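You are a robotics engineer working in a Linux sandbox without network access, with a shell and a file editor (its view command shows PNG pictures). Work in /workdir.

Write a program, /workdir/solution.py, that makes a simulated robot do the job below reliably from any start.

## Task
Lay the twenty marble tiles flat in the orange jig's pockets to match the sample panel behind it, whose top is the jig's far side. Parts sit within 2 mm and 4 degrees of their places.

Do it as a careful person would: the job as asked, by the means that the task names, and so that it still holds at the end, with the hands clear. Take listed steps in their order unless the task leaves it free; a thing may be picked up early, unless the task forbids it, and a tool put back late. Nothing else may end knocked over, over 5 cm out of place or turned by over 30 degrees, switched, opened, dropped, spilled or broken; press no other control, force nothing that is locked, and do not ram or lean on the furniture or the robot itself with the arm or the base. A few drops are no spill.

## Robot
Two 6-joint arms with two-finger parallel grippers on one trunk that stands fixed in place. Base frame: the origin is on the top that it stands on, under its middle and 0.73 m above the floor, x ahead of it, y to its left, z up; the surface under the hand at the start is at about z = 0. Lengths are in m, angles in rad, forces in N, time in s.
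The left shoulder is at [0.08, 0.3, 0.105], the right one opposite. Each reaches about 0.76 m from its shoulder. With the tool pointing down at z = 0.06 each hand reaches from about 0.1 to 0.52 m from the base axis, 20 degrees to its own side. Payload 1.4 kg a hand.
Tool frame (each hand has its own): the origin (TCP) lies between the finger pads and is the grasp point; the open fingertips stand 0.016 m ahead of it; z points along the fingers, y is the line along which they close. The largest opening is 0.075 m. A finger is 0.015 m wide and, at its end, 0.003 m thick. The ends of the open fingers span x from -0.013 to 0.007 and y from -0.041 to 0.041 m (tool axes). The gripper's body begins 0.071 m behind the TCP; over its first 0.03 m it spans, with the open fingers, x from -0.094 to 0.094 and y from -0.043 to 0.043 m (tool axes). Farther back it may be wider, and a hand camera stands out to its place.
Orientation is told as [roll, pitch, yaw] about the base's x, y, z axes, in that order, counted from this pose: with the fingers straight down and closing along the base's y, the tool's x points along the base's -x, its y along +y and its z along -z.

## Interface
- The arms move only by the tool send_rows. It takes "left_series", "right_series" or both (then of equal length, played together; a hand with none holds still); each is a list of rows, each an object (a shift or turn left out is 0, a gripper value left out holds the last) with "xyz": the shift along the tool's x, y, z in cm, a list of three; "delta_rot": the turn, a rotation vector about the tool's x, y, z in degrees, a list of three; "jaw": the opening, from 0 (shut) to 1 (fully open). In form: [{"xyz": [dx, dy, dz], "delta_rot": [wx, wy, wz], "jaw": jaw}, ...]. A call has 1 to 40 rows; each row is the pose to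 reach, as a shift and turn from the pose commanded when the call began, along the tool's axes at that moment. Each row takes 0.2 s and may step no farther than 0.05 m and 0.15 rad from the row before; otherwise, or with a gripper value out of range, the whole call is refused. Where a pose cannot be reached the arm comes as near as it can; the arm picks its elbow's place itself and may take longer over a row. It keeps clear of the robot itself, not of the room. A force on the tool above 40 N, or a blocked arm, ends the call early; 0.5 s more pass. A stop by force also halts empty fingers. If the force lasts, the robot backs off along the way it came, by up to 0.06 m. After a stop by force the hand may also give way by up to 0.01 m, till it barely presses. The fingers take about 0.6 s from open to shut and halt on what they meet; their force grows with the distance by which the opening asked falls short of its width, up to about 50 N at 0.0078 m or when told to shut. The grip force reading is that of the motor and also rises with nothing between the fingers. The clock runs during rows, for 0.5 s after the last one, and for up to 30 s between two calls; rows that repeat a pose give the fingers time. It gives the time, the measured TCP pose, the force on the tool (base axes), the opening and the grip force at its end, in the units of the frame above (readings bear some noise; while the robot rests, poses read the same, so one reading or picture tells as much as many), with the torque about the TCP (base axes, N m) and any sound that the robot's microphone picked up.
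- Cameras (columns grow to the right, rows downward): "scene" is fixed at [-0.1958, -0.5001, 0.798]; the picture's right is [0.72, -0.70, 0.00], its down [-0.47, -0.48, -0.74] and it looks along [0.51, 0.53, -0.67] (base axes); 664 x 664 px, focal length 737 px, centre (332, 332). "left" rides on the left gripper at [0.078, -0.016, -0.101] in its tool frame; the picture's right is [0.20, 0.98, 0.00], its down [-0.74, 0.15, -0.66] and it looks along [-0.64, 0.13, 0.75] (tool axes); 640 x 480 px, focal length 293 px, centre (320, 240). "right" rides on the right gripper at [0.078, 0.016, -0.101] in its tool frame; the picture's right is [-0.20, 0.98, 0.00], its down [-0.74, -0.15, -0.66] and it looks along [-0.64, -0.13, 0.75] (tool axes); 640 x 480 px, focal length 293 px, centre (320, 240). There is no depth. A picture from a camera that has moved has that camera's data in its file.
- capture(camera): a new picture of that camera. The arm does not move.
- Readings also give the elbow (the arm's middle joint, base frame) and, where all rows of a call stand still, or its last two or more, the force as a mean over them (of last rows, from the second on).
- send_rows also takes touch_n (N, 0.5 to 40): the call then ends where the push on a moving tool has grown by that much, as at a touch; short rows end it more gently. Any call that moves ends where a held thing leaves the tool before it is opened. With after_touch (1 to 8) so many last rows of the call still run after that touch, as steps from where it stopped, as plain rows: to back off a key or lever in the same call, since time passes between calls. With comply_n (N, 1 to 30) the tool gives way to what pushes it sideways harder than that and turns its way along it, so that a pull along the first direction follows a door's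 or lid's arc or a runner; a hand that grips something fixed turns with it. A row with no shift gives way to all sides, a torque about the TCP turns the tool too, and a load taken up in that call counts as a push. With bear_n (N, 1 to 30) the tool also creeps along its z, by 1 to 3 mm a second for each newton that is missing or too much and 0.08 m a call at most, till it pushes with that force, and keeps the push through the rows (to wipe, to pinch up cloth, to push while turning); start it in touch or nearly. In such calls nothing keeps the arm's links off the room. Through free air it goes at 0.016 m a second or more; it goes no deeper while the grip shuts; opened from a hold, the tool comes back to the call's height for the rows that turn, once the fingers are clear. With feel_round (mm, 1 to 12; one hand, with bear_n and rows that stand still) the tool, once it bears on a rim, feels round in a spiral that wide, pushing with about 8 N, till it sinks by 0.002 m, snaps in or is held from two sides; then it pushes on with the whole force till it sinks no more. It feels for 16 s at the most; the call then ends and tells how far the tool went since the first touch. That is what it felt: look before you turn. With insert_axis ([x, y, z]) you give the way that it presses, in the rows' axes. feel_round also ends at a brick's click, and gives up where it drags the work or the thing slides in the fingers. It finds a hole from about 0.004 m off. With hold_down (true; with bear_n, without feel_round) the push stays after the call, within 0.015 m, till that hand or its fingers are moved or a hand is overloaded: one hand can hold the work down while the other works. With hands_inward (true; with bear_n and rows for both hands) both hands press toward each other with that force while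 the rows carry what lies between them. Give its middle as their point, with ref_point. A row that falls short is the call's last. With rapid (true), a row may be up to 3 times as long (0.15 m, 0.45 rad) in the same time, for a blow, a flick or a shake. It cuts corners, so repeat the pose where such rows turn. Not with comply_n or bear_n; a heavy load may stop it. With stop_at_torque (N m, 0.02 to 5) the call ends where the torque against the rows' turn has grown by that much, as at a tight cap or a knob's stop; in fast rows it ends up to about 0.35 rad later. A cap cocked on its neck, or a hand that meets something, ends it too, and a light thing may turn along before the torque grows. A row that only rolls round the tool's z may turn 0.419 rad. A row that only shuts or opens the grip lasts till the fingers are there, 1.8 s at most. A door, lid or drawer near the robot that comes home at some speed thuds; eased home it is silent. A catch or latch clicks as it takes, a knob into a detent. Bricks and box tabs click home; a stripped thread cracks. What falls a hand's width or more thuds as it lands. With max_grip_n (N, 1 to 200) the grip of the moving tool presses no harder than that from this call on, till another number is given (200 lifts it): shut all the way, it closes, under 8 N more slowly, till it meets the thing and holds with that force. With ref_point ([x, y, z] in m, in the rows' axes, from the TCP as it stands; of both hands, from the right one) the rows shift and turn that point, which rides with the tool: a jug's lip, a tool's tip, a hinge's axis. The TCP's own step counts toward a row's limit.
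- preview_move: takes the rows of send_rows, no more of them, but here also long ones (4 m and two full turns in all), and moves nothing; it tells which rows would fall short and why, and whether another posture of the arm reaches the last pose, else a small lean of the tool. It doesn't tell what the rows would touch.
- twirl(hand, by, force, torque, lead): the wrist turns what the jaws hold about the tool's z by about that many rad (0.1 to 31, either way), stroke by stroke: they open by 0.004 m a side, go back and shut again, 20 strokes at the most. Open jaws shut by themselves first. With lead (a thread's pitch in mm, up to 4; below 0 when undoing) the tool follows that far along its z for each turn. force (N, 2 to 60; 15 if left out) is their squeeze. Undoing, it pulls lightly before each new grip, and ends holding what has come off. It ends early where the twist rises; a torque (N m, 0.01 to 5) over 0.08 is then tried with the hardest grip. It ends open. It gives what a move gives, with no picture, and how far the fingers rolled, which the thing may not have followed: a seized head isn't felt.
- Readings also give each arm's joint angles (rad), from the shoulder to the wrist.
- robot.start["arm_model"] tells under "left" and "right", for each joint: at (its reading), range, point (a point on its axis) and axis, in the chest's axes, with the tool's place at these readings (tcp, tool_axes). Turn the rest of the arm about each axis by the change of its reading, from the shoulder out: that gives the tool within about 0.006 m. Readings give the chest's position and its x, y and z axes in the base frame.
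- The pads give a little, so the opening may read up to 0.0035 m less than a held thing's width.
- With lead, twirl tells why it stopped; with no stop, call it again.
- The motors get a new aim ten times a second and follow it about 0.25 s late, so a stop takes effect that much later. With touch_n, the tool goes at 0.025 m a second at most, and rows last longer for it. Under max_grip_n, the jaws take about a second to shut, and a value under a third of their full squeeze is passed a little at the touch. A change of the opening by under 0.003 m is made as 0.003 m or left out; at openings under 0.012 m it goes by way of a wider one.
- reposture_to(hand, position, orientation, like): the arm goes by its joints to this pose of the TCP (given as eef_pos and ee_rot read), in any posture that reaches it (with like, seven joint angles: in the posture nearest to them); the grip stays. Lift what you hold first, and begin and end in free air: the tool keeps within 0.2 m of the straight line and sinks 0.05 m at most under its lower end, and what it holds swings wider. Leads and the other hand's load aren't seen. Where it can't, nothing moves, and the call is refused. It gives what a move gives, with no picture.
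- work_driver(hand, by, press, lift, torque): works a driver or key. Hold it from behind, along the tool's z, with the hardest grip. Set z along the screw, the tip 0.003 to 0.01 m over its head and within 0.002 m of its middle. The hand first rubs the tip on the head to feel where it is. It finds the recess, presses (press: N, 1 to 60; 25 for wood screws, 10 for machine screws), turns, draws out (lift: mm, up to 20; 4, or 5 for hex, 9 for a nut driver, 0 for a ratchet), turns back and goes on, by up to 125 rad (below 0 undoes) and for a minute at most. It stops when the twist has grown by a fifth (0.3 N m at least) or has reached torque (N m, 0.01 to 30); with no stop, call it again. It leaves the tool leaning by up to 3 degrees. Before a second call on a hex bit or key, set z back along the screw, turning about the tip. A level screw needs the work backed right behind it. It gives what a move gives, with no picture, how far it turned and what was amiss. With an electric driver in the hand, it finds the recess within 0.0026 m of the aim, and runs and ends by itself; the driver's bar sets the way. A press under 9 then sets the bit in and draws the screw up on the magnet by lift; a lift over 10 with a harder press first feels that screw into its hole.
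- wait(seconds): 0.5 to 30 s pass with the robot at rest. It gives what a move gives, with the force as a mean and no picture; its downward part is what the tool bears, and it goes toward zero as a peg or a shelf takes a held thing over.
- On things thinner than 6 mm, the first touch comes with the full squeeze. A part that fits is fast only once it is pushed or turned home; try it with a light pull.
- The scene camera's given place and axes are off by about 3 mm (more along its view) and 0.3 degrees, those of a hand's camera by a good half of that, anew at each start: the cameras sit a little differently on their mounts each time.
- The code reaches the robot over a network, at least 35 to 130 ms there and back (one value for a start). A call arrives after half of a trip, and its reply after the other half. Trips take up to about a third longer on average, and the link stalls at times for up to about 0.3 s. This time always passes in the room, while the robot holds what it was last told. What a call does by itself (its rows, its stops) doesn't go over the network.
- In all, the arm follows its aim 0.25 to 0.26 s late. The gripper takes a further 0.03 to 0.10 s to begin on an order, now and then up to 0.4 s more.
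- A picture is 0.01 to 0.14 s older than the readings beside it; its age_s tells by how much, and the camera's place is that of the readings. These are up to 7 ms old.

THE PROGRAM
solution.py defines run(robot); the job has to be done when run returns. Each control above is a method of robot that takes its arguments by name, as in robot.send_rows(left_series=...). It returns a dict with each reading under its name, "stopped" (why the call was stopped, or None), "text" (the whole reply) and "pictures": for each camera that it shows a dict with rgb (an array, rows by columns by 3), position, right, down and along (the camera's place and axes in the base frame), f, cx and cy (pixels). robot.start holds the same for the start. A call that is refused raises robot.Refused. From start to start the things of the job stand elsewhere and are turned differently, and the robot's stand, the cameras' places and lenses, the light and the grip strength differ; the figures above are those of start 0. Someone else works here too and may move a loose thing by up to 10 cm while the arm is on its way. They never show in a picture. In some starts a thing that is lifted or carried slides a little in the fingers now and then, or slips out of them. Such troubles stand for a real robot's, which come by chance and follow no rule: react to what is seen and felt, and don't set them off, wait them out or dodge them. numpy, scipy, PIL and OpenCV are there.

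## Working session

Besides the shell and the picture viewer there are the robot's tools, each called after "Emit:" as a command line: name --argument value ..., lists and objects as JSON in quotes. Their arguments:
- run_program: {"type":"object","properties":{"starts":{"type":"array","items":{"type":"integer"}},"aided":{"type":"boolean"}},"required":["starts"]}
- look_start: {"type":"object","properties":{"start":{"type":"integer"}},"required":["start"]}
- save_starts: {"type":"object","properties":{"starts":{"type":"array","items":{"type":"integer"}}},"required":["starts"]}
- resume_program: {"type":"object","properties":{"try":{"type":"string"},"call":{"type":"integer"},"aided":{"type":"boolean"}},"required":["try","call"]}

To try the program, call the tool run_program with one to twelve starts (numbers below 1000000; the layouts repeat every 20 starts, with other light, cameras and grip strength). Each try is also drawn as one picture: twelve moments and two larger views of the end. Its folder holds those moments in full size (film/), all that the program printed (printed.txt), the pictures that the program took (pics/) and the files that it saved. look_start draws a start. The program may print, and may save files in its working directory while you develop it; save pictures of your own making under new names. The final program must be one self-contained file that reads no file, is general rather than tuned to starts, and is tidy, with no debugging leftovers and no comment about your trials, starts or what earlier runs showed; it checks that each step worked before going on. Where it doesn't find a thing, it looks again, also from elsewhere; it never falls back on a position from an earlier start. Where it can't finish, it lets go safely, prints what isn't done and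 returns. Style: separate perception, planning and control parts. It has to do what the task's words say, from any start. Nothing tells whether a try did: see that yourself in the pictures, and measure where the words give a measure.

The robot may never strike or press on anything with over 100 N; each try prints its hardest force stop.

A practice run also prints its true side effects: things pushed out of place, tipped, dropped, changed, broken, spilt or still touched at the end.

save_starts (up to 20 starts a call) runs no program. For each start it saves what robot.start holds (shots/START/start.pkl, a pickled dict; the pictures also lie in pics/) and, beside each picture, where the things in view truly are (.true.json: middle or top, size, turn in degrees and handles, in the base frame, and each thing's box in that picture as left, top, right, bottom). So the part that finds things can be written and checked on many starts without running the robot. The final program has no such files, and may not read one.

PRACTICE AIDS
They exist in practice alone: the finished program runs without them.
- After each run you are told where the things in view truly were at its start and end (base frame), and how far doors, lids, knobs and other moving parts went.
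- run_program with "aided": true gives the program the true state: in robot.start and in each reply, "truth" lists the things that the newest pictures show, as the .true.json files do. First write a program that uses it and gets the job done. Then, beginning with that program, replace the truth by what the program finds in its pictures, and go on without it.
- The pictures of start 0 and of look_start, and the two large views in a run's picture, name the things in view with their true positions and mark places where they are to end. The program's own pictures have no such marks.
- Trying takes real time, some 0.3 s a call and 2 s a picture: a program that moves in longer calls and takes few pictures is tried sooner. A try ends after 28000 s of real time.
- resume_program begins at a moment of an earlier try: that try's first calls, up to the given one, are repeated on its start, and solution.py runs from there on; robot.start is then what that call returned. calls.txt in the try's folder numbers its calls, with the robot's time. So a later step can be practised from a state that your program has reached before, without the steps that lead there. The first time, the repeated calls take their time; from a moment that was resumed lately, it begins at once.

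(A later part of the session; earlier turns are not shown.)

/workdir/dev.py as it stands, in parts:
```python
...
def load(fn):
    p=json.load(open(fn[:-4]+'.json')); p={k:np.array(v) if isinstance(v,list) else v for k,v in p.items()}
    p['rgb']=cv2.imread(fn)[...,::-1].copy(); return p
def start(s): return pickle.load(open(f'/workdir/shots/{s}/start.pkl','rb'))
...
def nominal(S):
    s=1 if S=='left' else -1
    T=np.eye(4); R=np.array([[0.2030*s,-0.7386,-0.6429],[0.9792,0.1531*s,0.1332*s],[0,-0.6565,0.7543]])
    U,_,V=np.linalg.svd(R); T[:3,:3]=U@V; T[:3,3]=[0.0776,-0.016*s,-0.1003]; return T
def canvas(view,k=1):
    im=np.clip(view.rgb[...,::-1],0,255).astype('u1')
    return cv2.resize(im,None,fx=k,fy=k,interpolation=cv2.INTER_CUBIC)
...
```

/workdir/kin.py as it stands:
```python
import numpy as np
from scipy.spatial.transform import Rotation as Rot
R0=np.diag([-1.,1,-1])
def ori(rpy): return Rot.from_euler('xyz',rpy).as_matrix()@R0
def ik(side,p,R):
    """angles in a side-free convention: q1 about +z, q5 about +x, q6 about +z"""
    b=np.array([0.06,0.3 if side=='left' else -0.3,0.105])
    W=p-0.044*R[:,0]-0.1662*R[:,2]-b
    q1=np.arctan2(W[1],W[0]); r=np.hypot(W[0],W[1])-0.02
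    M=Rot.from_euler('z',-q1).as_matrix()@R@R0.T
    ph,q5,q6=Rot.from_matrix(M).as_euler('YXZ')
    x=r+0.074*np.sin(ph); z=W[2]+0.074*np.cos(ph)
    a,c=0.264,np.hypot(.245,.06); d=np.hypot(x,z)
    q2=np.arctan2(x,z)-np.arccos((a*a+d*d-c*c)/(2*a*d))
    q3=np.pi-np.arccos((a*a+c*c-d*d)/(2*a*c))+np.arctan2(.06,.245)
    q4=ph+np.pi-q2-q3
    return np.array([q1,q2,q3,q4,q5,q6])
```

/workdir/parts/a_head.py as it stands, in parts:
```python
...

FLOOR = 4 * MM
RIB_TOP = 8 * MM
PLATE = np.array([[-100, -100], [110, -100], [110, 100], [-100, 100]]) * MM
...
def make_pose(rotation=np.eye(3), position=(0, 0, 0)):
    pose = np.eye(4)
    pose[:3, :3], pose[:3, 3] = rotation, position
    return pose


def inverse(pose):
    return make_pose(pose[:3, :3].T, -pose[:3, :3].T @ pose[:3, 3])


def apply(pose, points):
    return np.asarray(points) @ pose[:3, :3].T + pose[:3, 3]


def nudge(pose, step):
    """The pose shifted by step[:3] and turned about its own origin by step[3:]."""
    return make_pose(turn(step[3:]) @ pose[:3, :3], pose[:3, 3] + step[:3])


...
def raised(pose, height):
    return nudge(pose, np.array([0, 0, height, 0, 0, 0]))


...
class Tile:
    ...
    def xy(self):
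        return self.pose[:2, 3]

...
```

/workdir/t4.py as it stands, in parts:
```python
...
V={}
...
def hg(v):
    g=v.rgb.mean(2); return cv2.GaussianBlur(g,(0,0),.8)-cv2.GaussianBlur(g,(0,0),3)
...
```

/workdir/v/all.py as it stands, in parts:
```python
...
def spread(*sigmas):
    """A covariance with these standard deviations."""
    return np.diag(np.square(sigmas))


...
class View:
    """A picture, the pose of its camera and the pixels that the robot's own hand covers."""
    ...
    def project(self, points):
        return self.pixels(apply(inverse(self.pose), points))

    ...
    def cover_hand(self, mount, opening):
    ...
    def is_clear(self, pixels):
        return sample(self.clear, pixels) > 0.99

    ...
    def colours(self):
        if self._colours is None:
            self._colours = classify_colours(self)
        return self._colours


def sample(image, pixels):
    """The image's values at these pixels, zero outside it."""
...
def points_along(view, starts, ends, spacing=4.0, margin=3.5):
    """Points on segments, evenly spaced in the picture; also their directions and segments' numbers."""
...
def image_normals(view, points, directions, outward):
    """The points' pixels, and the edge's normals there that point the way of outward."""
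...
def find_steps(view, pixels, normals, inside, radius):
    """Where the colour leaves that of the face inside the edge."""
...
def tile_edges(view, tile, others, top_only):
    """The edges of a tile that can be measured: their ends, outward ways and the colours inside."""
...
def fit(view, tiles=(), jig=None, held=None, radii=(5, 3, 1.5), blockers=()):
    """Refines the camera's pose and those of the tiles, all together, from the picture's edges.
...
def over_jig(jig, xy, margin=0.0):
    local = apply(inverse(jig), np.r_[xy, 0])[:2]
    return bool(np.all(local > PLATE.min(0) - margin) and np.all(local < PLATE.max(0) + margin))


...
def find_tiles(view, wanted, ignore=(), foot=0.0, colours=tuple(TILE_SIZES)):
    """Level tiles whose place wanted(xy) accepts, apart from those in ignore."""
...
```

View /workdir/v/a.png

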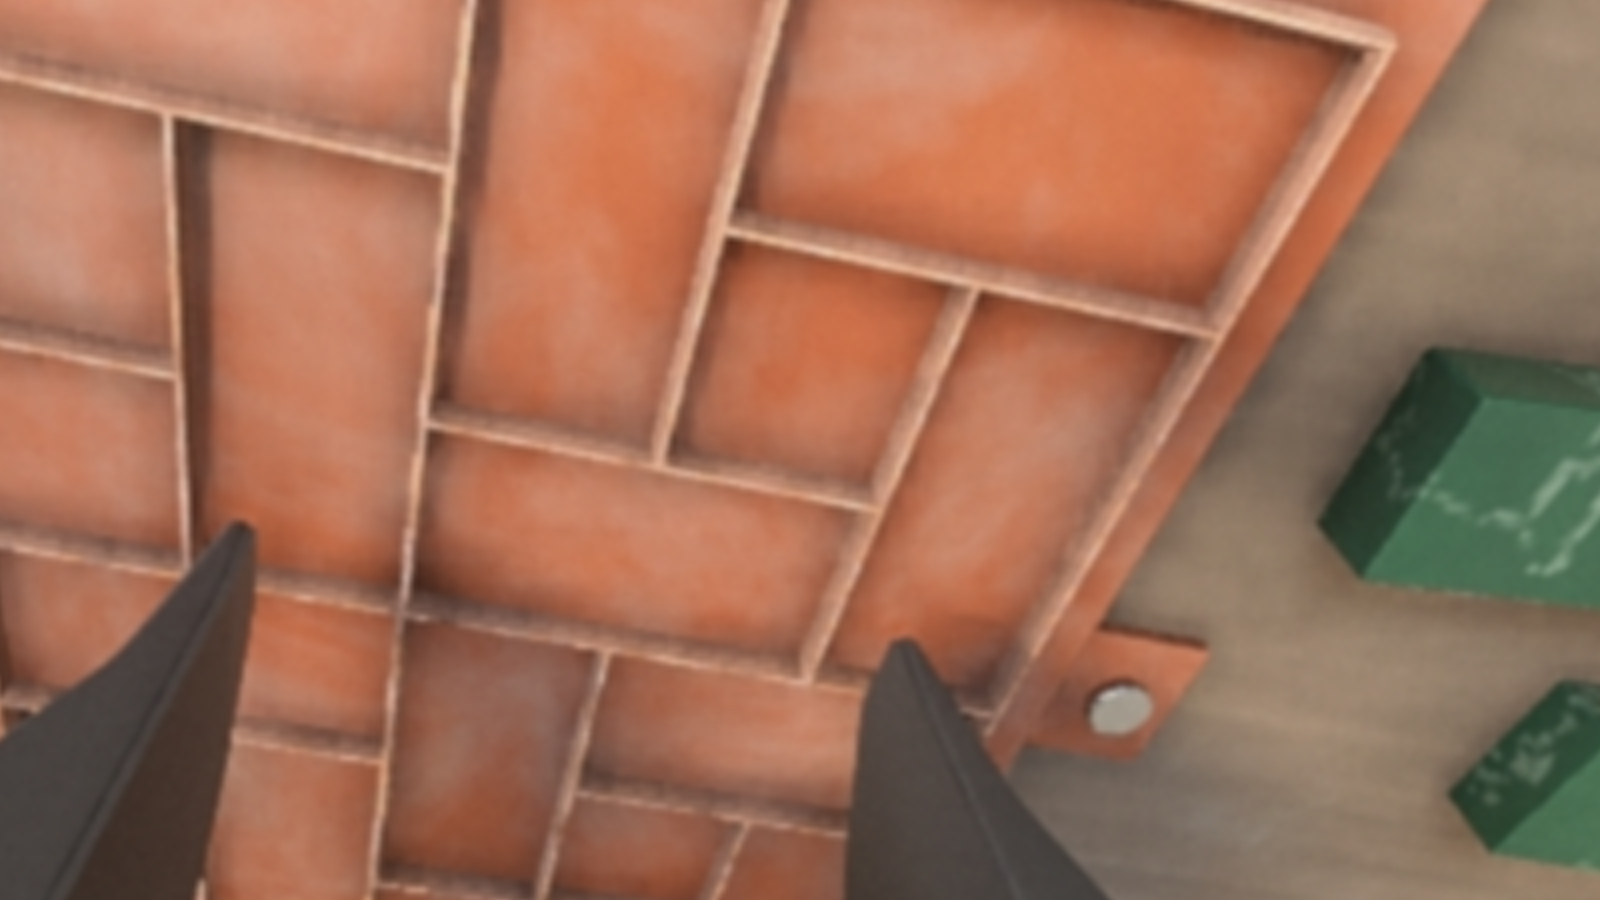

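```bash
cd /workdir && cat >> t4.py <<'E'
print()
for a,b in(('015','154'),('015','195'),('236','139'),('222','154')):
    A,B=hg(V[a]),hg(V[b]); out=[]; zs=np.arange(-10,4.1,.5)
    wa,wb=[cv2.erode((V[k].colours['wood']>.5).astype('f4'),np.ones((15,15))) for k in(a,b)]
    Q=tab
    for z in zs:
        Q[:,2]=z*MM; pa,pb=V[a].project(Q),V[b].project(Q); ok=V[a].is_clear(pa)&V[b].is_clear(pb)&(sample(wa,pa)>.9)&(sample(wb,pb)>.9)
        x,y=sample(A,pa[ok]),sample(B,pb[ok]); x,y=np.clip(x,-1.5,1.5),np.clip(y,-1.5,1.5)
        out.append(np.corrcoef(x,y)[0,1] if ok.sum()>10 else 0)
    print(a,b,zs[np.argmax(out)],np.array(out))
for k,v in V.items():
    pose=v.pose
    ts=find_tiles(v,lambda xy:0<xy[0]<.55 and abs(xy[1])<.4 and not over_jig(jig,xy),foot=-.003)
    for t in ts:
        v.pose=pose; v.covariance=spread(*[1e-6]*6)
        t.covariance=spread(4*MM,4*MM,4*MM,.01*DEG,.01*DEG,5*DEG)
        fit(v,[t],radii=(6,4,2,1.5))
        if t.match>.7: print(k,t.colour,t.pose[:3,3]*1000,round(t.match,2),round(t.support,2),t.seen,np.sqrt(np.diag(t.covariance))[:3]*1000)
E
python3 t4.py | tail -n +14
```

```text
015 154 -5.0 [-0.2  -0.15 -0.08 -0.01  0.07  0.16  0.26  0.34  0.41  0.45  0.47  0.45  0.4   0.33  0.25  0.17  0.08 -0.   -0.07 -0.13 -0.17 -0.2  -0.22 -0.22 -0.21 -0.2  -0.17 -0.14 -0.1 ]
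015 195 -5.0 [0.37 0.42 0.45 0.48 0.51 0.54 0.58 0.61 0.63 0.65 0.65 0.65 0.63 0.62 0.59 0.56 0.53 0.49 0.45 0.4  0.36 0.31 0.26 0.22 0.18 0.15 0.13 0.12 0.1 ]
236 139 -5.0 [-0.21 -0.14 -0.06  0.03  0.14  0.25  0.37  0.48  0.57  0.62  0.64  0.63  0.59  0.53  0.45  0.36  0.28  0.2   0.13  0.06  0.01 -0.03 -0.05 -0.07 -0.07 -0.07 -0.05 -0.04 -0.02]
222 154 -5.0 [-0.26 -0.2  -0.14 -0.06  0.04  0.14  0.25  0.35  0.44  0.5   0.52  0.51  0.45  0.36  0.27  0.17  0.07 -0.01 -0.08 -0.12 -0.15 -0.17 -0.17 -0.15 -0.12 -0.09 -0.04  0.    0.05]
015 green [309.15 152.21  -1.41] 0.87 0.93 105 [0.14 0.32 0.36]
015 green [356.11 209.22  -1.36] 0.88 0.95 76 [0.37 0.67 0.53]
015 yellow [516.59  -7.28   1.82] 0.9 0.97 31 [2.06 0.24 1.1 ]
139 yellow [519.42 -10.49  -0.52] 0.89 0.98 46 [1.05 0.88 0.76]
154 white [ 220.58 -104.48   -0.41] 0.71 0.88 56 [0.93 1.16 0.9 ]
154 green [ 377.35 -193.38    1.57] 0.81 0.95 21 [0.54 2.69 1.3 ]
154 yellow [519.31  -9.93  -0.98] 0.89 1.0 59 [0.69 0.48 0.6 ]
195 white [ 285.05 -163.37    2.21] 0.82 0.69 52 [0.24 1.09 0.69]
195 white [ 506.4  -112.83    1.4 ] 0.84 0.91 47 [1.33 1.18 0.92]
222 green [309.13 151.96  -0.65] 0.85 0.92 106 [0.15 0.33 0.33]
222 green [355.87 208.66  -0.56] 0.85 0.95 78 [0.37 0.68 0.47]
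222 yellow [515.92  -7.15   2.25] 0.9 0.93 27 [2.37 0.27 1.2 ]
236 green [309.64 150.77  -0.2 ] 0.86 0.96 107 [0.21 0.24 0.3 ]
236 green [356.77 208.08  -0.72] 0.87 0.93 83 [0.46 0.54 0.45]
236 yellow [515.83  -7.1    2.21] 0.89 0.92 24 [2.77 0.52 1.25]
```

```bash
cd /workdir && sed -i 's/^FLOOR = 4 \* MM/FLOOR = 8 * MM/; s/^RIB_TOP = 8 \* MM/RIB_TOP = 13 * MM/' parts/a_head.py && cat > t5.py <<'E'
from dev import *
from scipy.optimize import least_squares
F=pickle.load(open('v/fit004b.pkl','rb'))
jig=make_pose(position=[.357,-.004,0])
V={}
for fn,T0,T in F[::2]:
    v=View(load(fn),raised(T,.005),None); v.cover_hand(nominal('left'),.075); V[fn[-12:-9]]=v
obs={}
for k,v in V.items():
    if int(k)<110 and int(k)>20: continue
    pose=v.pose
    ts=find_tiles(v,lambda xy:0<xy[0]<.55 and abs(xy[1])<.4 and not over_jig(jig,xy))
    for t in ts:
        v.pose=pose; v.covariance=spread(*[1e-6]*6)
        fit(v,[t],radii=(6,4,2))
        if t.match<.75: continue
        key=(t.colour,)+tuple((t.xy/.02).round().astype(int))
        obs.setdefault(key,[]).append((k,v,t))
for key,L in obs.items():
    if len(L)<4: continue
    t=copy.copy(L[0][2]); rows=[]
    for k,v,_ in L:
        e=tile_edges(v,t,[],False)
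        if e is None: continue
        starts,ends,outward,inside=e
        points,directions,index=points_along(v,starts,ends)
        pixels,normals=image_normals(v,points,directions,outward[index])
        keep=v.is_clear(pixels)
        if keep.sum()<5: continue
        off,w=find_steps(v,pixels[keep],normals[keep],inside[index][keep],3)
        rows.append((v,apply(inverse(t.pose),points[keep])/t.half,pixels[keep]+normals[keep]*off[:,None],normals[keep],w))
    def f(x):
        T=nudge(t.pose,np.array([x[0],x[1],0,0,0,x[2]])); h=t.half+x[3:6]/2; out=[]
        for v,u,px,n,w in rows:
            out.append(w*((v.project(apply(T,u*h+[0,0,x[6]]))-px)*n).sum(1))
        return np.r_[np.concatenate(out),x[6]*30]
    r=least_squares(f,np.zeros(7),loss='cauchy',f_scale=.4,x_scale=1e-3)
    print(key,len(rows),'dims',(t.half*2+r.x[3:6])*1000,'dz',round(r.x[6]*1000,2),'res',np.median(abs(r.fun)).round(2))
v=V['015']; im=canvas(v,7)[400:1500,3300:4480]
v=V['236'] if '236' in V else list(V.values())[-1]
cv2.imwrite('v/a.png',im)
E
python3 t5.py
```

```text
('green', np.int64(15), np.int64(7)) 11 dims [56.33 26.41 14.1 ] dz 0.19 res 0.21
('green', np.int64(18), np.int64(10)) 9 dims [56.49 26.41 14.05] dz 0.2 res 0.14
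('yellow', np.int64(26), np.int64(0)) 15 dims [26.88 26.56 14.05] dz 0.12 res 0.21
('white', np.int64(14), np.int64(-8)) 5 dims [56.77 26.56 17.26] dz -1.21 res 0.15
('green', np.int64(23), np.int64(8)) 5 dims [56.9  26.46 14.01] dz 0.13 res 0.18Traceback (most recent call last):
  File "/workdir/t5.py", line 39, in <module>
    v=V['015']; im=canvas(v,7)[400:1500,3300:4480]
      ~^^^^^^^
KeyError: '015'
```

View /workdir/v/a.png

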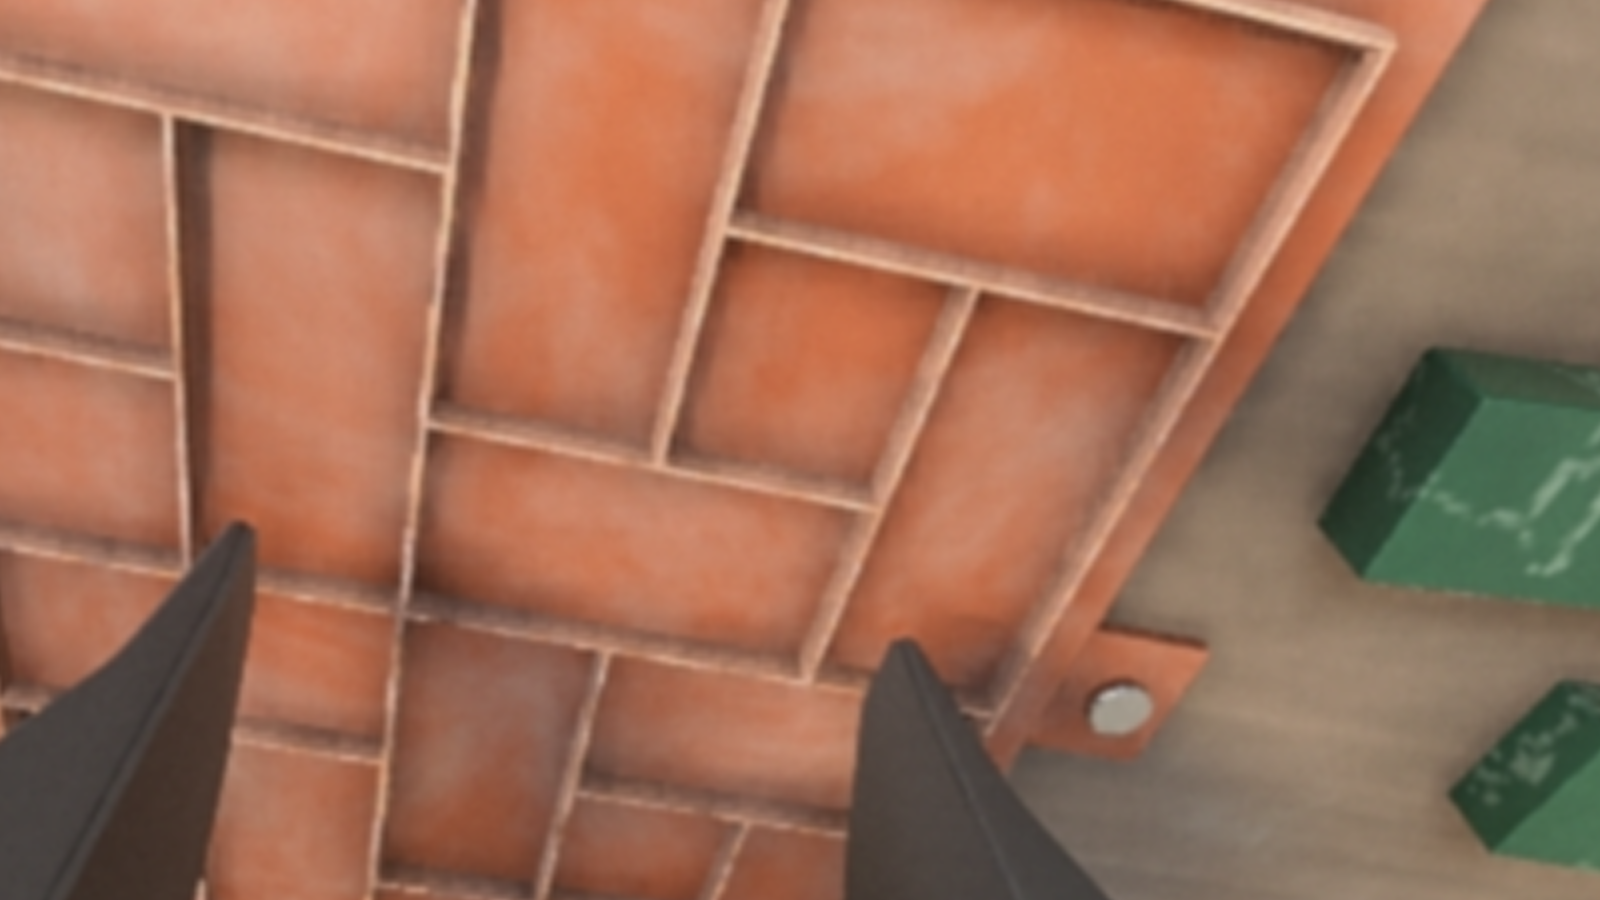

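```bash
cd /workdir && cat jerr.py; cat solution.py | tail -40; python3 jerr.py runs/005_start17/log.pkl 2>&1 | head -120
```

```text
import pickle,sys,numpy as np
from kin import *
np.set_printoptions(precision=1,suppress=True,linewidth=200,floatmode='fixed',sign=' ')
prev=None
for tag,S,c,r in pickle.load(open(sys.argv[1]+'/log.pkl','rb')):
    if 'time' not in r or S!='left': continue
    p=np.array(r[S+'_eef_pos']); R=ori(r[S+'_ee_rot'])
    q=ik(S,p,R); qc=ik(S,*c); j=np.array(r[S+'_joint angles'])[[0,1,3,4,5,6]]; j[0]*=-1; j[4]-=np.pi/2
    if prev is not None: print(f"{tag if isinstance(tag,str) else tag[0]:6s}",'dcmd',(qc-prev[0])*1e3,'dq',(j-prev[1])*1e3,'err',(j-qc)*1e3, 'chk',abs(q-j).max().round(3))
    prev=(qc,j)
def rep(side,p,o):
    r=robot.reposture_to(hand=side,position=list(p),orientation=list(o)); cmd[side]=(np.array(p,float),ori(o)); rec('rep',r,side)
def move(side,p,R,hold=0,n=None,jaw=None,tag='move',**kw):
    p0,Rc=cmd[side]
    d=Rc.T@(np.array(p)-p0); w=Rot.from_matrix(Rc.T@R).as_rotvec()
    n=n or int(max(1,np.ceil(np.linalg.norm(d)/0.02),np.ceil(np.linalg.norm(w)/0.1)))
    rows=[{'xyz':list(d*100*k/n),'delta_rot':list(np.degrees(w*k/n))} for k in list(range(1,n+1))+[n]*hold]
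    if jaw is not None:
        for r in rows: r['jaw']=jaw
    r=robot.send_rows(**{side+'_series':rows},**kw); cmd[side]=(np.array(p,float),R); rec(tag,r,side)
    if r['stopped']: print(r['stopped'])
    return r
def cap(side): rec('cap',robot.capture(camera=side),side)
def wait(side,s): rec('wait',robot.wait(seconds=s),side)
def read(side): return np.array(last[side+'_eef_pos']),ori(last[side+'_ee_rot'])
def run(r):
    global robot
    robot=r
    try: body()
    finally: pickle.dump(log,open('log.pkl','wb'))
def body():
    S='left'
    rep(S,[0.33,0.03,0.05],[0,0,0])
    for i in range(6): wait(S,0.5)
    for i in range(4): move(S,cmd[S][0],cmd[S][1],tag='still')
    rng=np.random.default_rng(0)
    for i in range(6):
        p=np.array([rng.uniform(.29,.38),rng.uniform(-.0,.08),rng.uniform(.05,.06)])
        R=ori([0,0,rng.choice([0,-1.57])])
        move(S,p,R,hold=0,tag='go'); wait(S,.5); wait(S,1)
        for k in range(6):
            pr,Rr=read(S)
            move(S,cmd[S][0]+(p-pr),R@Rr.T@cmd[S][1],hold=0,tag=('corr',p,R))
        for k in range(5):
            move(S,cmd[S][0]-[0,0,.003],cmd[S][1],n=2,tag='down')
    move(S,[.30,.10,.06],ori([0,0,0]),hold=2,jaw=0.4)
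    rep('right',[0.30,-0.15,0.06],[0,0,1.57])
    move('right',[0.30,-0.02,0.06],Rot.from_euler('z',1.57).as_matrix()@ori([0,-.35,0]),hold=3); cap('right')
    move(S,[.30,.07,.04],ori([0,0,0]),hold=2,jaw=0.0);cap('right')
    move(S,[.30,.07,.04],ori([0,0,.6]),hold=2,jaw=0.4);cap('right')
Traceback (most recent call last):
  File "/workdir/jerr.py", line 5, in <module>
    for tag,S,c,r in pickle.load(open(sys.argv[1]+'/log.pkl','rb')):
                                 ~~~~^^^^^^^^^^^^^^^^^^^^^^^^^^^^^
NotADirectoryError: [Errno 20] Not a directory: 'runs/005_start17/log.pkl/log.pkl'
```

```bash
cd /workdir && python3 jerr.py runs/005_start17 2>&1 | head -70
```

```text
wait   dcmd [ 0.0  0.0  0.0  0.0  0.0  0.0] dq [ 1.0  0.0  7.0  0.0  0.0  0.0] err [-5.8 -2.9  0.6 -1.3 -3.8 -3.2] chk 0.001
wait   dcmd [ 0.0  0.0  0.0  0.0  0.0  0.0] dq [ 0.0  0.0  0.0  0.0  0.0  0.0] err [-5.8 -2.9  0.6 -1.3 -3.8 -3.2] chk 0.001
wait   dcmd [ 0.0  0.0  0.0  0.0  0.0  0.0] dq [ 0.0  0.0  0.0  0.0  0.0  0.0] err [-5.8 -2.9  0.6 -1.3 -3.8 -3.2] chk 0.001
wait   dcmd [ 0.0  0.0  0.0  0.0  0.0  0.0] dq [ 0.0  0.0  0.0  0.0  0.0  0.0] err [-5.8 -2.9  0.6 -1.3 -3.8 -3.2] chk 0.001
wait   dcmd [ 0.0  0.0  0.0  0.0  0.0  0.0] dq [ 0.0  0.0  0.0  0.0  0.0  0.0] err [-5.8 -2.9  0.6 -1.3 -3.8 -3.2] chk 0.001
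wait   dcmd [ 0.0  0.0  0.0  0.0  0.0  0.0] dq [ 0.0  0.0  0.0  0.0  0.0  0.0] err [-5.8 -2.9  0.6 -1.3 -3.8 -3.2] chk 0.001
still  dcmd [ 0.0  0.0  0.0  0.0  0.0  0.0] dq [ 0.0  0.0  0.0  0.0  0.0  0.0] err [-5.8 -2.9  0.6 -1.3 -3.8 -3.2] chk 0.001
still  dcmd [ 0.0  0.0  0.0  0.0  0.0  0.0] dq [ 2.0  0.0  0.0  0.0  0.0  0.0] err [-3.8 -2.9  0.6 -1.3 -3.8 -3.2] chk 0.001
still  dcmd [ 0.0  0.0  0.0  0.0  0.0  0.0] dq [ 0.0  0.0  0.0  0.0  0.0  0.0] err [-3.8 -2.9  0.6 -1.3 -3.8 -3.2] chk 0.001
still  dcmd [ 0.0  0.0  0.0  0.0  0.0  0.0] dq [ 0.0  0.0  0.0  0.0  0.0  0.0] err [-3.8 -2.9  0.6 -1.3 -3.8 -3.2] chk 0.001
go     dcmd [  11.4   79.8 -130.3   50.4    0.0  -11.4] dq [  14.0   78.0 -129.0   52.0    0.0   -7.0] err [-1.2 -4.7  1.8  0.3 -3.8  1.2] chk 0.003
wait   dcmd [ 0.0  0.0  0.0  0.0  0.0  0.0] dq [ 0.0 -1.0  0.0 -2.0  0.0  0.0] err [-1.2 -5.7  1.8 -1.7 -3.8  1.2] chk 0.002
wait   dcmd [ 0.0  0.0  0.0  0.0  0.0  0.0] dq [ 0.0  0.0  0.0  0.0  0.0  0.0] err [-1.2 -5.7  1.8 -1.7 -3.8  1.2] chk 0.001
corr   dcmd [ 1.3  5.6 -3.3  0.9  3.8 -1.3] dq [-2.0  7.0 -3.0  0.0  4.0 -2.0] err [-4.4 -4.4  2.2 -2.6 -3.6  0.4] chk 0.001
corr   dcmd [ 3.3 -0.4  0.5  1.4 -1.3 -0.3] dq [ 6.0  0.0 -2.0  0.0  0.0 -2.0] err [-1.7 -4.0 -0.4 -4.0 -2.3 -1.3] chk 0.001
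corr   dcmd [-2.2 -0.8  2.9  0.8  0.2  2.2] dq [-2.0  1.0 -2.0  9.0  0.0  0.0] err [-1.5 -2.1 -5.3  4.3 -2.6 -3.5] chk 0.002
corr   dcmd [-1.3 -2.0  3.1 -8.2 -0.6  1.3] dq [  0.0   0.0   5.0 -12.0   0.0   0.0] err [-0.2 -0.2 -3.4  0.4 -2.0 -4.8] chk 0.001
corr   dcmd [-0.6 -2.6 -0.6  5.4 -0.5  2.6] dq [ 0.0 -1.0  7.0 -2.0  0.0  4.0] err [ 0.4  1.4  4.2 -6.9 -1.4 -3.4] chk 0.001
corr   dcmd [-0.3 -1.0 -7.8  7.3  1.3 -0.7] dq [ 0.0  1.0  0.0  2.0  0.0  0.0] err [  0.7   3.5  12.1 -12.3  -2.7  -2.7] chk 0.001
down   dcmd [  0.0   1.2   9.9 -11.2   0.0   0.0] dq [ 0.0  0.0  0.0 -4.0  0.0  0.0] err [ 0.7  2.2  2.1 -5.1 -2.7 -2.7] chk 0.002
down   dcmd [  0.0   1.4   9.7 -11.1   0.0   0.0] dq [  0.0  -1.0  13.0 -10.0   0.0   0.0] err [ 0.7 -0.1  5.4 -4.1 -2.7 -2.7] chk 0.001
down   dcmd [  0.0   1.5   9.5 -11.0   0.0   0.0] dq [ -2.0   0.0   8.0 -10.0   0.0   2.0] err [-1.3 -1.6  3.9 -3.1 -2.7 -0.7] chk 0.002
down   dcmd [  0.0   1.6   9.3 -10.9   0.0   0.0] dq [  0.0   0.0  11.0 -11.0   0.0   0.0] err [-1.3 -3.3  5.6 -3.1 -2.7 -0.7] chk 0.002
down   dcmd [  0.0   1.8   9.1 -10.8   0.0   0.0] dq [ 2.0  0.0  7.0 -9.0  0.0  0.0] err [ 0.7 -5.1  3.6 -1.3 -2.7 -0.7] chk 0.001
go     dcmd [ 119.7  -86.6   64.5   21.0   -2.9 -123.7] dq [ 117.0  -70.0   50.0   26.0    2.0 -121.0] err [ -2.0  11.6 -10.9   3.7   2.2   2.0] chk 0.002
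wait   dcmd [ 0.0  0.0  0.0  0.0  0.0  0.0] dq [ 0.0  0.0  0.0  0.0  0.0  0.0] err [ -2.0  11.6 -10.9   3.7   2.2   2.0] chk 0.003
wait   dcmd [ 0.0  0.0  0.0  0.0  0.0  0.0] dq [ 0.0  0.0  0.0  0.0  0.0  0.0] err [ -2.0  11.6 -10.9   3.7   2.2   2.0] chk 0.004
corr   dcmd [  3.2 -10.1   7.2  -1.7  -1.7  -3.2] dq [  3.0 -16.0  16.0  -6.0  -4.0  -3.0] err [-2.2  5.7 -2.1 -0.5 -0.1  2.1] chk 0.0
corr   dcmd [-0.7  4.2 -5.3  2.2  1.7  0.7] dq [-1.0  2.0 -2.0  1.0  0.0  0.0] err [-2.5  3.5  1.2 -1.7 -1.8  1.5] chk 0.002
corr   dcmd [ 0.3  3.6 -4.8  2.2  1.7  1.7] dq [ 1.0  0.0 -5.0  4.0  0.0  0.0] err [-1.7 -0.1  1.0  0.1 -3.4 -0.3] chk 0.001
corr   dcmd [-1.0  2.0  1.3 -2.3  1.7  1.0] dq [ 0.0 -2.0  4.0 -4.0  0.0  0.0] err [-0.7 -4.2  3.7 -1.7 -5.1 -1.3] chk 0.001
corr   dcmd [-1.4  3.0 -1.1  0.9  0.6  1.4] dq [-1.0  2.0  0.0  0.0  0.0  0.0] err [-0.3 -5.2  4.8 -2.5 -5.7 -2.7] chk 0.001
corr   dcmd [-0.2  3.1 -2.1  1.7  0.6  2.2] dq [ 1.0  7.0 -7.0  7.0  5.0  5.0] err [ 0.9 -1.4 -0.1  2.8 -1.3  0.1] chk 0.002
down   dcmd [  0.0   1.6   9.5 -11.1   0.0   0.0] dq [-1.0  2.0  5.0 -8.0  0.0  0.0] err [-0.1 -0.9 -4.6  5.8 -1.3  0.1] chk 0.002
down   dcmd [  0.0   1.7   9.3 -11.0   0.0   0.0] dq [  0.0   0.0   9.0 -13.0   0.0   0.0] err [-0.1 -2.7 -4.9  3.8 -1.3  0.1] chk 0.001
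down   dcmd [  0.0   1.8   9.1 -10.9   0.0   0.0] dq [  0.0   0.0  10.0 -10.0   0.0   0.0] err [-0.1 -4.5 -4.0  4.8 -1.3  0.1] chk 0.001
down   dcmd [  0.0   2.0   8.9 -10.9   0.0   0.0] dq [-2.0  5.0  5.0 -7.0  0.0  0.0] err [-2.1 -1.5 -7.9  8.7 -1.3  0.1] chk 0.003
down   dcmd [  0.0   2.1   8.7 -10.8   0.0   0.0] dq [  2.0   0.0  13.0 -16.0   0.0   0.0] err [-0.1 -3.6 -3.6  3.5 -1.3  0.1] chk 0.002
go     dcmd [ -67.9   30.0 -125.9   91.7   -4.5   63.9] dq [ -67.0   37.0 -131.0   93.0    0.0   66.0] err [ 0.8  3.4 -8.8  4.8  3.2  2.2] chk 0.001
wait   dcmd [ 0.0  0.0  0.0  0.0  0.0  0.0] dq [-2.0  0.0  0.0 -2.0  0.0  0.0] err [-1.2  3.4 -8.8  2.8  3.2  2.2] chk 0.002
wait   dcmd [ 0.0  0.0  0.0  0.0  0.0  0.0] dq [ 0.0  0.0  0.0  0.0  0.0  0.0] err [-1.2  3.4 -8.8  2.8  3.2  2.2] chk 0.002
corr   dcmd [ 0.8 -2.0  6.4 -2.0 -1.8 -2.8] dq [ 0.0  0.0 10.0 -5.0  0.0  0.0] err [-2.0  5.4 -5.1 -0.3  5.0  5.0] chk 0.001
corr   dcmd [ 1.6 -2.7 -1.0  1.3 -3.2 -1.6] dq [ 2.0  0.0  0.0  1.0 -7.0 -1.0] err [-1.6  8.1 -4.2 -0.6  1.2  5.6] chk 0.002
corr   dcmd [-1.8 -1.3 -3.1  2.5  4.0  0.8] dq [ 0.0  0.0  0.0  2.0  0.0  0.0] err [ 0.2  9.5 -1.0 -1.0 -2.8  4.8] chk 0.002
corr   dcmd [-1.2 -1.4 -1.6 -1.0  3.0  0.2] dq [-2.0  0.0 -5.0  5.0  4.0 -6.0] err [-0.6 10.9 -4.4  4.9 -1.8 -1.4] chk 0.001
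corr   dcmd [ 0.7 -2.9  5.2 -5.9  0.2  5.3] dq [-1.0 -4.0  3.0 -7.0  0.0  6.0] err [-2.3  9.8 -6.6  3.8 -2.1 -0.7] chk 0.001
corr   dcmd [ 1.6  1.1  0.5  2.0 -0.2 -1.5] dq [ 3.0  0.0  2.0 -1.0  2.0  0.0] err [-0.8  8.7 -5.1  0.8  0.2  0.8] chk 0.001
down   dcmd [  0.0   1.1  10.2 -11.3   0.0   0.0] dq [ 0.0 -5.0 16.0 -9.0  0.0  0.0] err [-0.8  2.6  0.7  3.1  0.2  0.8] chk 0.003
down   dcmd [  0.0   1.2  10.0 -11.2   0.0   0.0] dq [  0.0   0.0   7.0 -12.0   0.0   0.0] err [-0.8  1.4 -2.3  2.3  0.2  0.8] chk 0.001
down   dcmd [  0.0   1.3   9.8 -11.1   0.0   0.0] dq [ 0.0  0.0  7.0 -9.0  0.0  0.0] err [-0.8  0.0 -5.1  4.4  0.2  0.8] chk 0.001
down   dcmd [  0.0   1.5   9.6 -11.1   0.0   0.0] dq [  2.0   0.0  14.0 -14.0   0.0   0.0] err [ 1.2 -1.5 -0.7  1.5  0.2  0.8] chk 0.001
down   dcmd [  0.0   1.6   9.4 -11.0   0.0   0.0] dq [ -2.0   0.0   5.0 -10.0   0.0   0.0] err [-0.8 -3.1 -5.0  2.5  0.2  0.8] chk 0.002
go     dcmd [ -229.2  -256.0   369.3  -107.4    -2.0 -1342.8] dq [ -223.0  -244.0   372.0  -110.0    -4.0 -1346.0] err [ 5.4  8.9 -2.4 -0.1 -1.8 -2.4] chk 0.001
wait   dcmd [ 0.0  0.0  0.0  0.0  0.0  0.0] dq [ 0.0  0.0  0.0  0.0  0.0  0.0] err [ 5.4  8.9 -2.4 -0.1 -1.8 -2.4] chk 0.001
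wait   dcmd [ 0.0  0.0  0.0  0.0  0.0  0.0] dq [ 0.0  0.0  0.0  0.0  0.0  0.0] err [ 5.4  8.9 -2.4 -0.1 -1.8 -2.4] chk 0.001
corr   dcmd [-6.1 -8.5  2.0  0.9  1.9  3.1] dq [ -7.0 -14.0   3.0   0.0   2.0   0.0] err [ 4.5  3.4 -1.4 -1.0 -1.7 -5.5] chk 0.001
corr   dcmd [ 2.5  4.2 -0.5  0.5 -0.4  1.5] dq [ 0.0  0.0  5.0 -2.0  2.0  7.0] err [ 2.0 -0.8  4.1 -3.6  0.6  0.0] chk 0.003
corr   dcmd [ 1.2  6.9 -8.5  4.4 -0.3 -4.2] dq [ 3.0  1.0 -8.0  3.0  0.0 -7.0] err [ 3.8 -6.7  4.6 -5.0  0.9 -2.8] chk 0.002
corr   dcmd [-1.7  2.5  2.7 -2.5 -1.7  2.7] dq [-5.0  2.0  1.0 -1.0  0.0  0.0] err [ 0.5 -7.2  2.9 -3.5  2.6 -5.5] chk 0.002
corr   dcmd [ 3.0  4.0  0.4 -0.3 -1.8  1.0] dq [ 5.0  5.0 -1.0  1.0 -4.0  2.0] err [ 2.5 -6.2  1.5 -2.2  0.4 -4.5] chk 0.002
corr   dcmd [-1.5 -2.7  1.6  0.5  0.8 -1.5] dq [-1.0  0.0  1.0  0.0  0.0  1.0] err [ 3.0 -3.5  0.9 -2.7 -0.4 -2.0] chk 0.001
down   dcmd [  0.0   2.9   8.3 -11.2   0.0   0.0] dq [ -2.0   0.0  11.0 -14.0   0.0   0.0] err [ 1.0 -6.4  3.7 -5.5 -0.4 -2.0] chk 0.001
down   dcmd [  0.0   3.0   8.1 -11.1   0.0   0.0] dq [  2.0   2.0   7.0 -10.0   0.0   0.0] err [ 3.0 -7.4  2.5 -4.4 -0.4 -2.0] chk 0.002
down   dcmd [  0.0   3.1   8.0 -11.1   0.0   0.0] dq [-2.0  2.0  7.0 -9.0  0.0  0.0] err [ 1.0 -8.5  1.5 -2.3 -0.4 -2.0] chk 0.001
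down   dcmd [  0.0   3.2   7.8 -11.1   0.0   0.0] dq [ -2.0   3.0   7.0 -10.0   0.0   0.0] err [-1.0 -8.8  0.7 -1.2 -0.4 -2.0] chk 0.002
down   dcmd [  0.0   3.4   7.7 -11.1   0.0   0.0] dq [ 0.0  2.0  7.0 -9.0  0.0  0.0] err [ -1.0 -10.1  -0.0   0.8  -0.4  -2.0] chk 0.002
go     dcmd [ 177.2  321.7 -599.8  270.4    1.4 1392.8] dq [ 173.0  323.0 -592.0  264.0    0.0 1391.0] err [-5.3 -8.8  7.8 -5.6 -1.8 -3.7] chk 0.002
wait   dcmd [ 0.0  0.0  0.0  0.0  0.0  0.0] dq [ 0.0  0.0  0.0  0.0  0.0  0.0] err [-5.3 -8.8  7.8 -5.6 -1.8 -3.7] chk 0.002
wait   dcmd [ 0.0  0.0  0.0  0.0  0.0  0.0] dq [ 0.0  0.0  0.0  0.0  0.0  0.0] err [-5.3 -8.8  7.8 -5.6 -1.8 -3.7] chk 0.002
corr   dcmd [ 6.2  7.5 -5.6  5.1  0.6  1.9] dq [  9.0  12.0 -14.0   8.0   2.0   4.0] err [-2.4 -4.4 -0.6 -2.6 -0.4 -1.6] chk 0.001
```

```bash
cd /workdir && python3 - <<'E'
from dev import *
d=start(10); print(d.keys()); 
for S in('left','right'):
    m=d['arm_model'][S]
    print(json.dumps(m)[:1500])
p=d['pictures']['left']; print({k:v for k,v in p.items() if k!='rgb'})
for s in range(20):
    d=start(s); print(s,d['chest position'],[round(d['pictures'][k]['f'],1) for k in('scene','left','right')],d['left_eef_pos'],d['right_eef_pos'],np.round(d['pictures']['scene']['position'],2))
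E
```

```text
dict_keys(['stopped', 'text', 'time', 'left_eef_pos', 'left_ee_rot', 'left_ft_force', 'left_torque', 'left_gripper_width', 'left_gripper_force', 'left_joint angles', 'left_elbow', 'right_eef_pos', 'right_ee_rot', 'right_ft_force', 'right_torque', 'right_gripper_width', 'right_gripper_force', 'right_joint angles', 'right_elbow', 'chest position', 'chest axes', 'pictures', 'arm_model'])
{"at": [-1.08612, 0.37018, 0.0, 1.43361, 1.32872, 1.5797, -1.08228], "range": [[-2.58309, 3.01942], [-1.53589, 2.05949], [0.0, 0.0], [0.03491, 3.05433], [-1.53589, 1.53589], [0.03491, 3.10669], [-2.05949, 2.05949]], "point": [[0.06, 0.3, -0.0409], [0.0693, 0.3177, 0.0], [0.0693, 0.3177, 0.0], [0.1138, 0.4022, 0.2461], [0.2314, 0.6254, 0.2479], [0.2501, 0.6609, 0.1743], [0.2315, 0.6264, 0.1386]], "axis": [[0.0, 0.0, -1.0], [-0.8848, 0.4659, 0.0], [0.0, 0.0, 0.0], [-0.8848, 0.4659, 0.0], [-0.8848, 0.4659, 0.0], [0.4659, 0.8848, 0.0089], [0.0038, -0.0121, 0.9999]], "slides": [false, false, false, false, false, false, false], "tcp": [0.187, 0.6278, 0.0078], "tool_axes": [[-1.0, -0.0039, 0.0037], [-0.0038, 0.9999, 0.0121], [-0.0038, 0.0121, -0.9999]]}
{"at": [0.00646, 0.45902, 0.0, 1.28002, 1.43274, 1.56661, 0.0075], "range": [[-2.58309, 3.01942], [-1.53589, 2.05949], [0.0, 0.0], [0.03491, 3.05433], [-1.53589, 1.53589], [0.03491, 3.10669], [-2.05949, 2.05949]], "point": [[0.06, -0.3, -0.0409], [0.08, -0.2998, 0.0], [0.08, -0.2998, 0.0], [0.197, -0.2991, 0.2367], [0.4486, -0.2975, 0.2548], [0.4858, -0.2973, 0.1796], [0.4453, -0.2974, 0.1456]], "axis": [[0.0, 0.0, 1.0], [-0.0064, 1.0, 0.0], [0.0, 0.0, 0.0], [-0.0064, 1.0, 0.0], [-0.0064, 1.0, 0.0], [-0.9995, -0.0064, 0.0302], [-0.0302, 0.0041, -0.9995]], "slides": [false, false, false, false, false, false, false], "tcp": [0.3973, -0.2968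, 0.0159], "tool_axes": [[-0.9995, 0.0011, 0.0302], [0.0012, 1.0, 0.004], [-0.0302, 0.0041, -0.9995]]}
{'position': array([0.11, 0.61, 0.21]), 'right': array([-0.21,  0.98,  0.01]), 'down': array([0.74, 0.15, 0.66]), 'along': array([ 0.64,  0.14, -0.76]), 'f': 292.7, 'cx': 320.0, 'cy': 240.0, 'age_s': 0.045}
0 [-0.0001, 0.0001, 0.1049] [736.6, 292.7, 292.7] [0.3986, 0.2971, 0.119] [0.3973, -0.2968, 0.1215] [-0.2 -0.5  0.8]
1 [-0.0001, 0.0002, 0.1049] [605.6, 292.7, 292.7] [0.3964, 0.2973, 0.1143] [0.3976, -0.2967, 0.1209] [-0.05  0.13  1.04]
2 [0.0002, 0.0001, 0.1051] [814.6, 292.7, 292.7] [0.3974, 0.2967, 0.113] [0.3977, -0.2976, 0.1198] [-0.2  -0.32  0.85]
3 [-0.0001, 0.0, 0.1051] [912.2, 292.7, 292.7] [0.3963, 0.2973, 0.1202] [0.3992, -0.297, 0.1263] [-0.32 -0.73  1.01]
4 [-0.0001, -0.0001, 0.1051] [761.4, 292.7, 292.7] [0.398, 0.2971, 0.1072] [0.3985, -0.297, 0.1185] [-0.19 -0.35  0.88]
5 [-0.0001, -0.0003, 0.1049] [630.0, 292.7, 292.7] [0.3975, 0.2968, 0.1142] [0.3972, -0.2968, 0.1211] [-0.07  0.07  1.03]
6 [0.0002, -0.0002, 0.105] [912.2, 292.7, 292.7] [0.3969, 0.2969, 0.1134] [0.3978, -0.2968, 0.1206] [-0.12 -0.83  1.04]
7 [0.0001, 0.0001, 0.1051] [842.6, 292.7, 292.7] [0.3973, 0.2972, 0.1137] [0.3981, -0.2974, 0.1206] [-0.29 -0.46  0.8 ]
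8 [0.0001, -0.0002, 0.1049] [700.3, 292.7, 292.7] [0.3975, 0.297, 0.1123] [0.3989, -0.2973, 0.1195] [ 0.1  -0.51  0.9 ]
9 [0.0, -0.0, 0.105] [912.2, 292.7, 292.7] [0.3969, 0.2969, 0.1145] [0.3974, -0.2967, 0.1216] [-0.23 -0.94  1.39]
10 [-0.0, -0.0001, 0.105] [793.0, 292.7, 292.7] [0.1869, 0.6279, 0.1127] [0.3973, -0.2967, 0.1208] [-0.1  -0.4   0.89]
11 [-0.0001, 0.0002, 0.105] [742.8, 292.7, 292.7] [0.1871, 0.6278, 0.1123] [0.3982, -0.2971, 0.1197] [-0.02 -0.47  0.88]
12 [-0.0001, -0.0, 0.1051] [659.0, 292.7, 292.7] [0.3968, 0.2972, 0.1141] [0.3969, -0.2973, 0.1213] [-0.22 -0.34  0.83]
13 [0.0002, -0.0, 0.105] [833.8, 292.7, 292.7] [0.3979, 0.2967, 0.112] [0.3975, -0.2973, 0.1212] [-0.2  -0.52  0.76]
14 [-0.0001, -0.0001, 0.105] [912.2, 292.7, 292.7] [0.3963, 0.2968, 0.1143] [0.3978, -0.297, 0.1207] [-0.22 -0.97  1.51]
15 [-0.0001, -0.0001, 0.1049] [698.2, 292.7, 292.7] [0.3983, 0.2973, 0.112] [0.3977, -0.2973, 0.1203] [ 0.11 -0.64  0.77]
16 [0.0001, -0.0, 0.1051] [772.1, 292.7, 292.7] [0.3985, 0.2974, 0.1108] [0.3976, -0.2975, 0.1198] [-0.11 -0.49  0.8 ]
17 [-0.0002, 0.0, 0.1049] [792.6, 292.7, 292.7] [0.3948, 0.2968, 0.1136] [0.3982, -0.297, 0.1194] [-0.02  0.11  1.06]
18 [-0.0, 0.0, 0.1049] [676.6, 292.7, 292.7] [0.3973, 0.2974, 0.117] [0.3972, -0.2969, 0.1238] [ 0.01 -0.02  1.05]
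19 [-0.0, -0.0001, 0.1051] [621.5, 292.7, 292.7] [0.3998, 0.2971, 0.1211] [0.3962, -0.2968, 0.1238] [ 0.01 -0.35  0.95]
```

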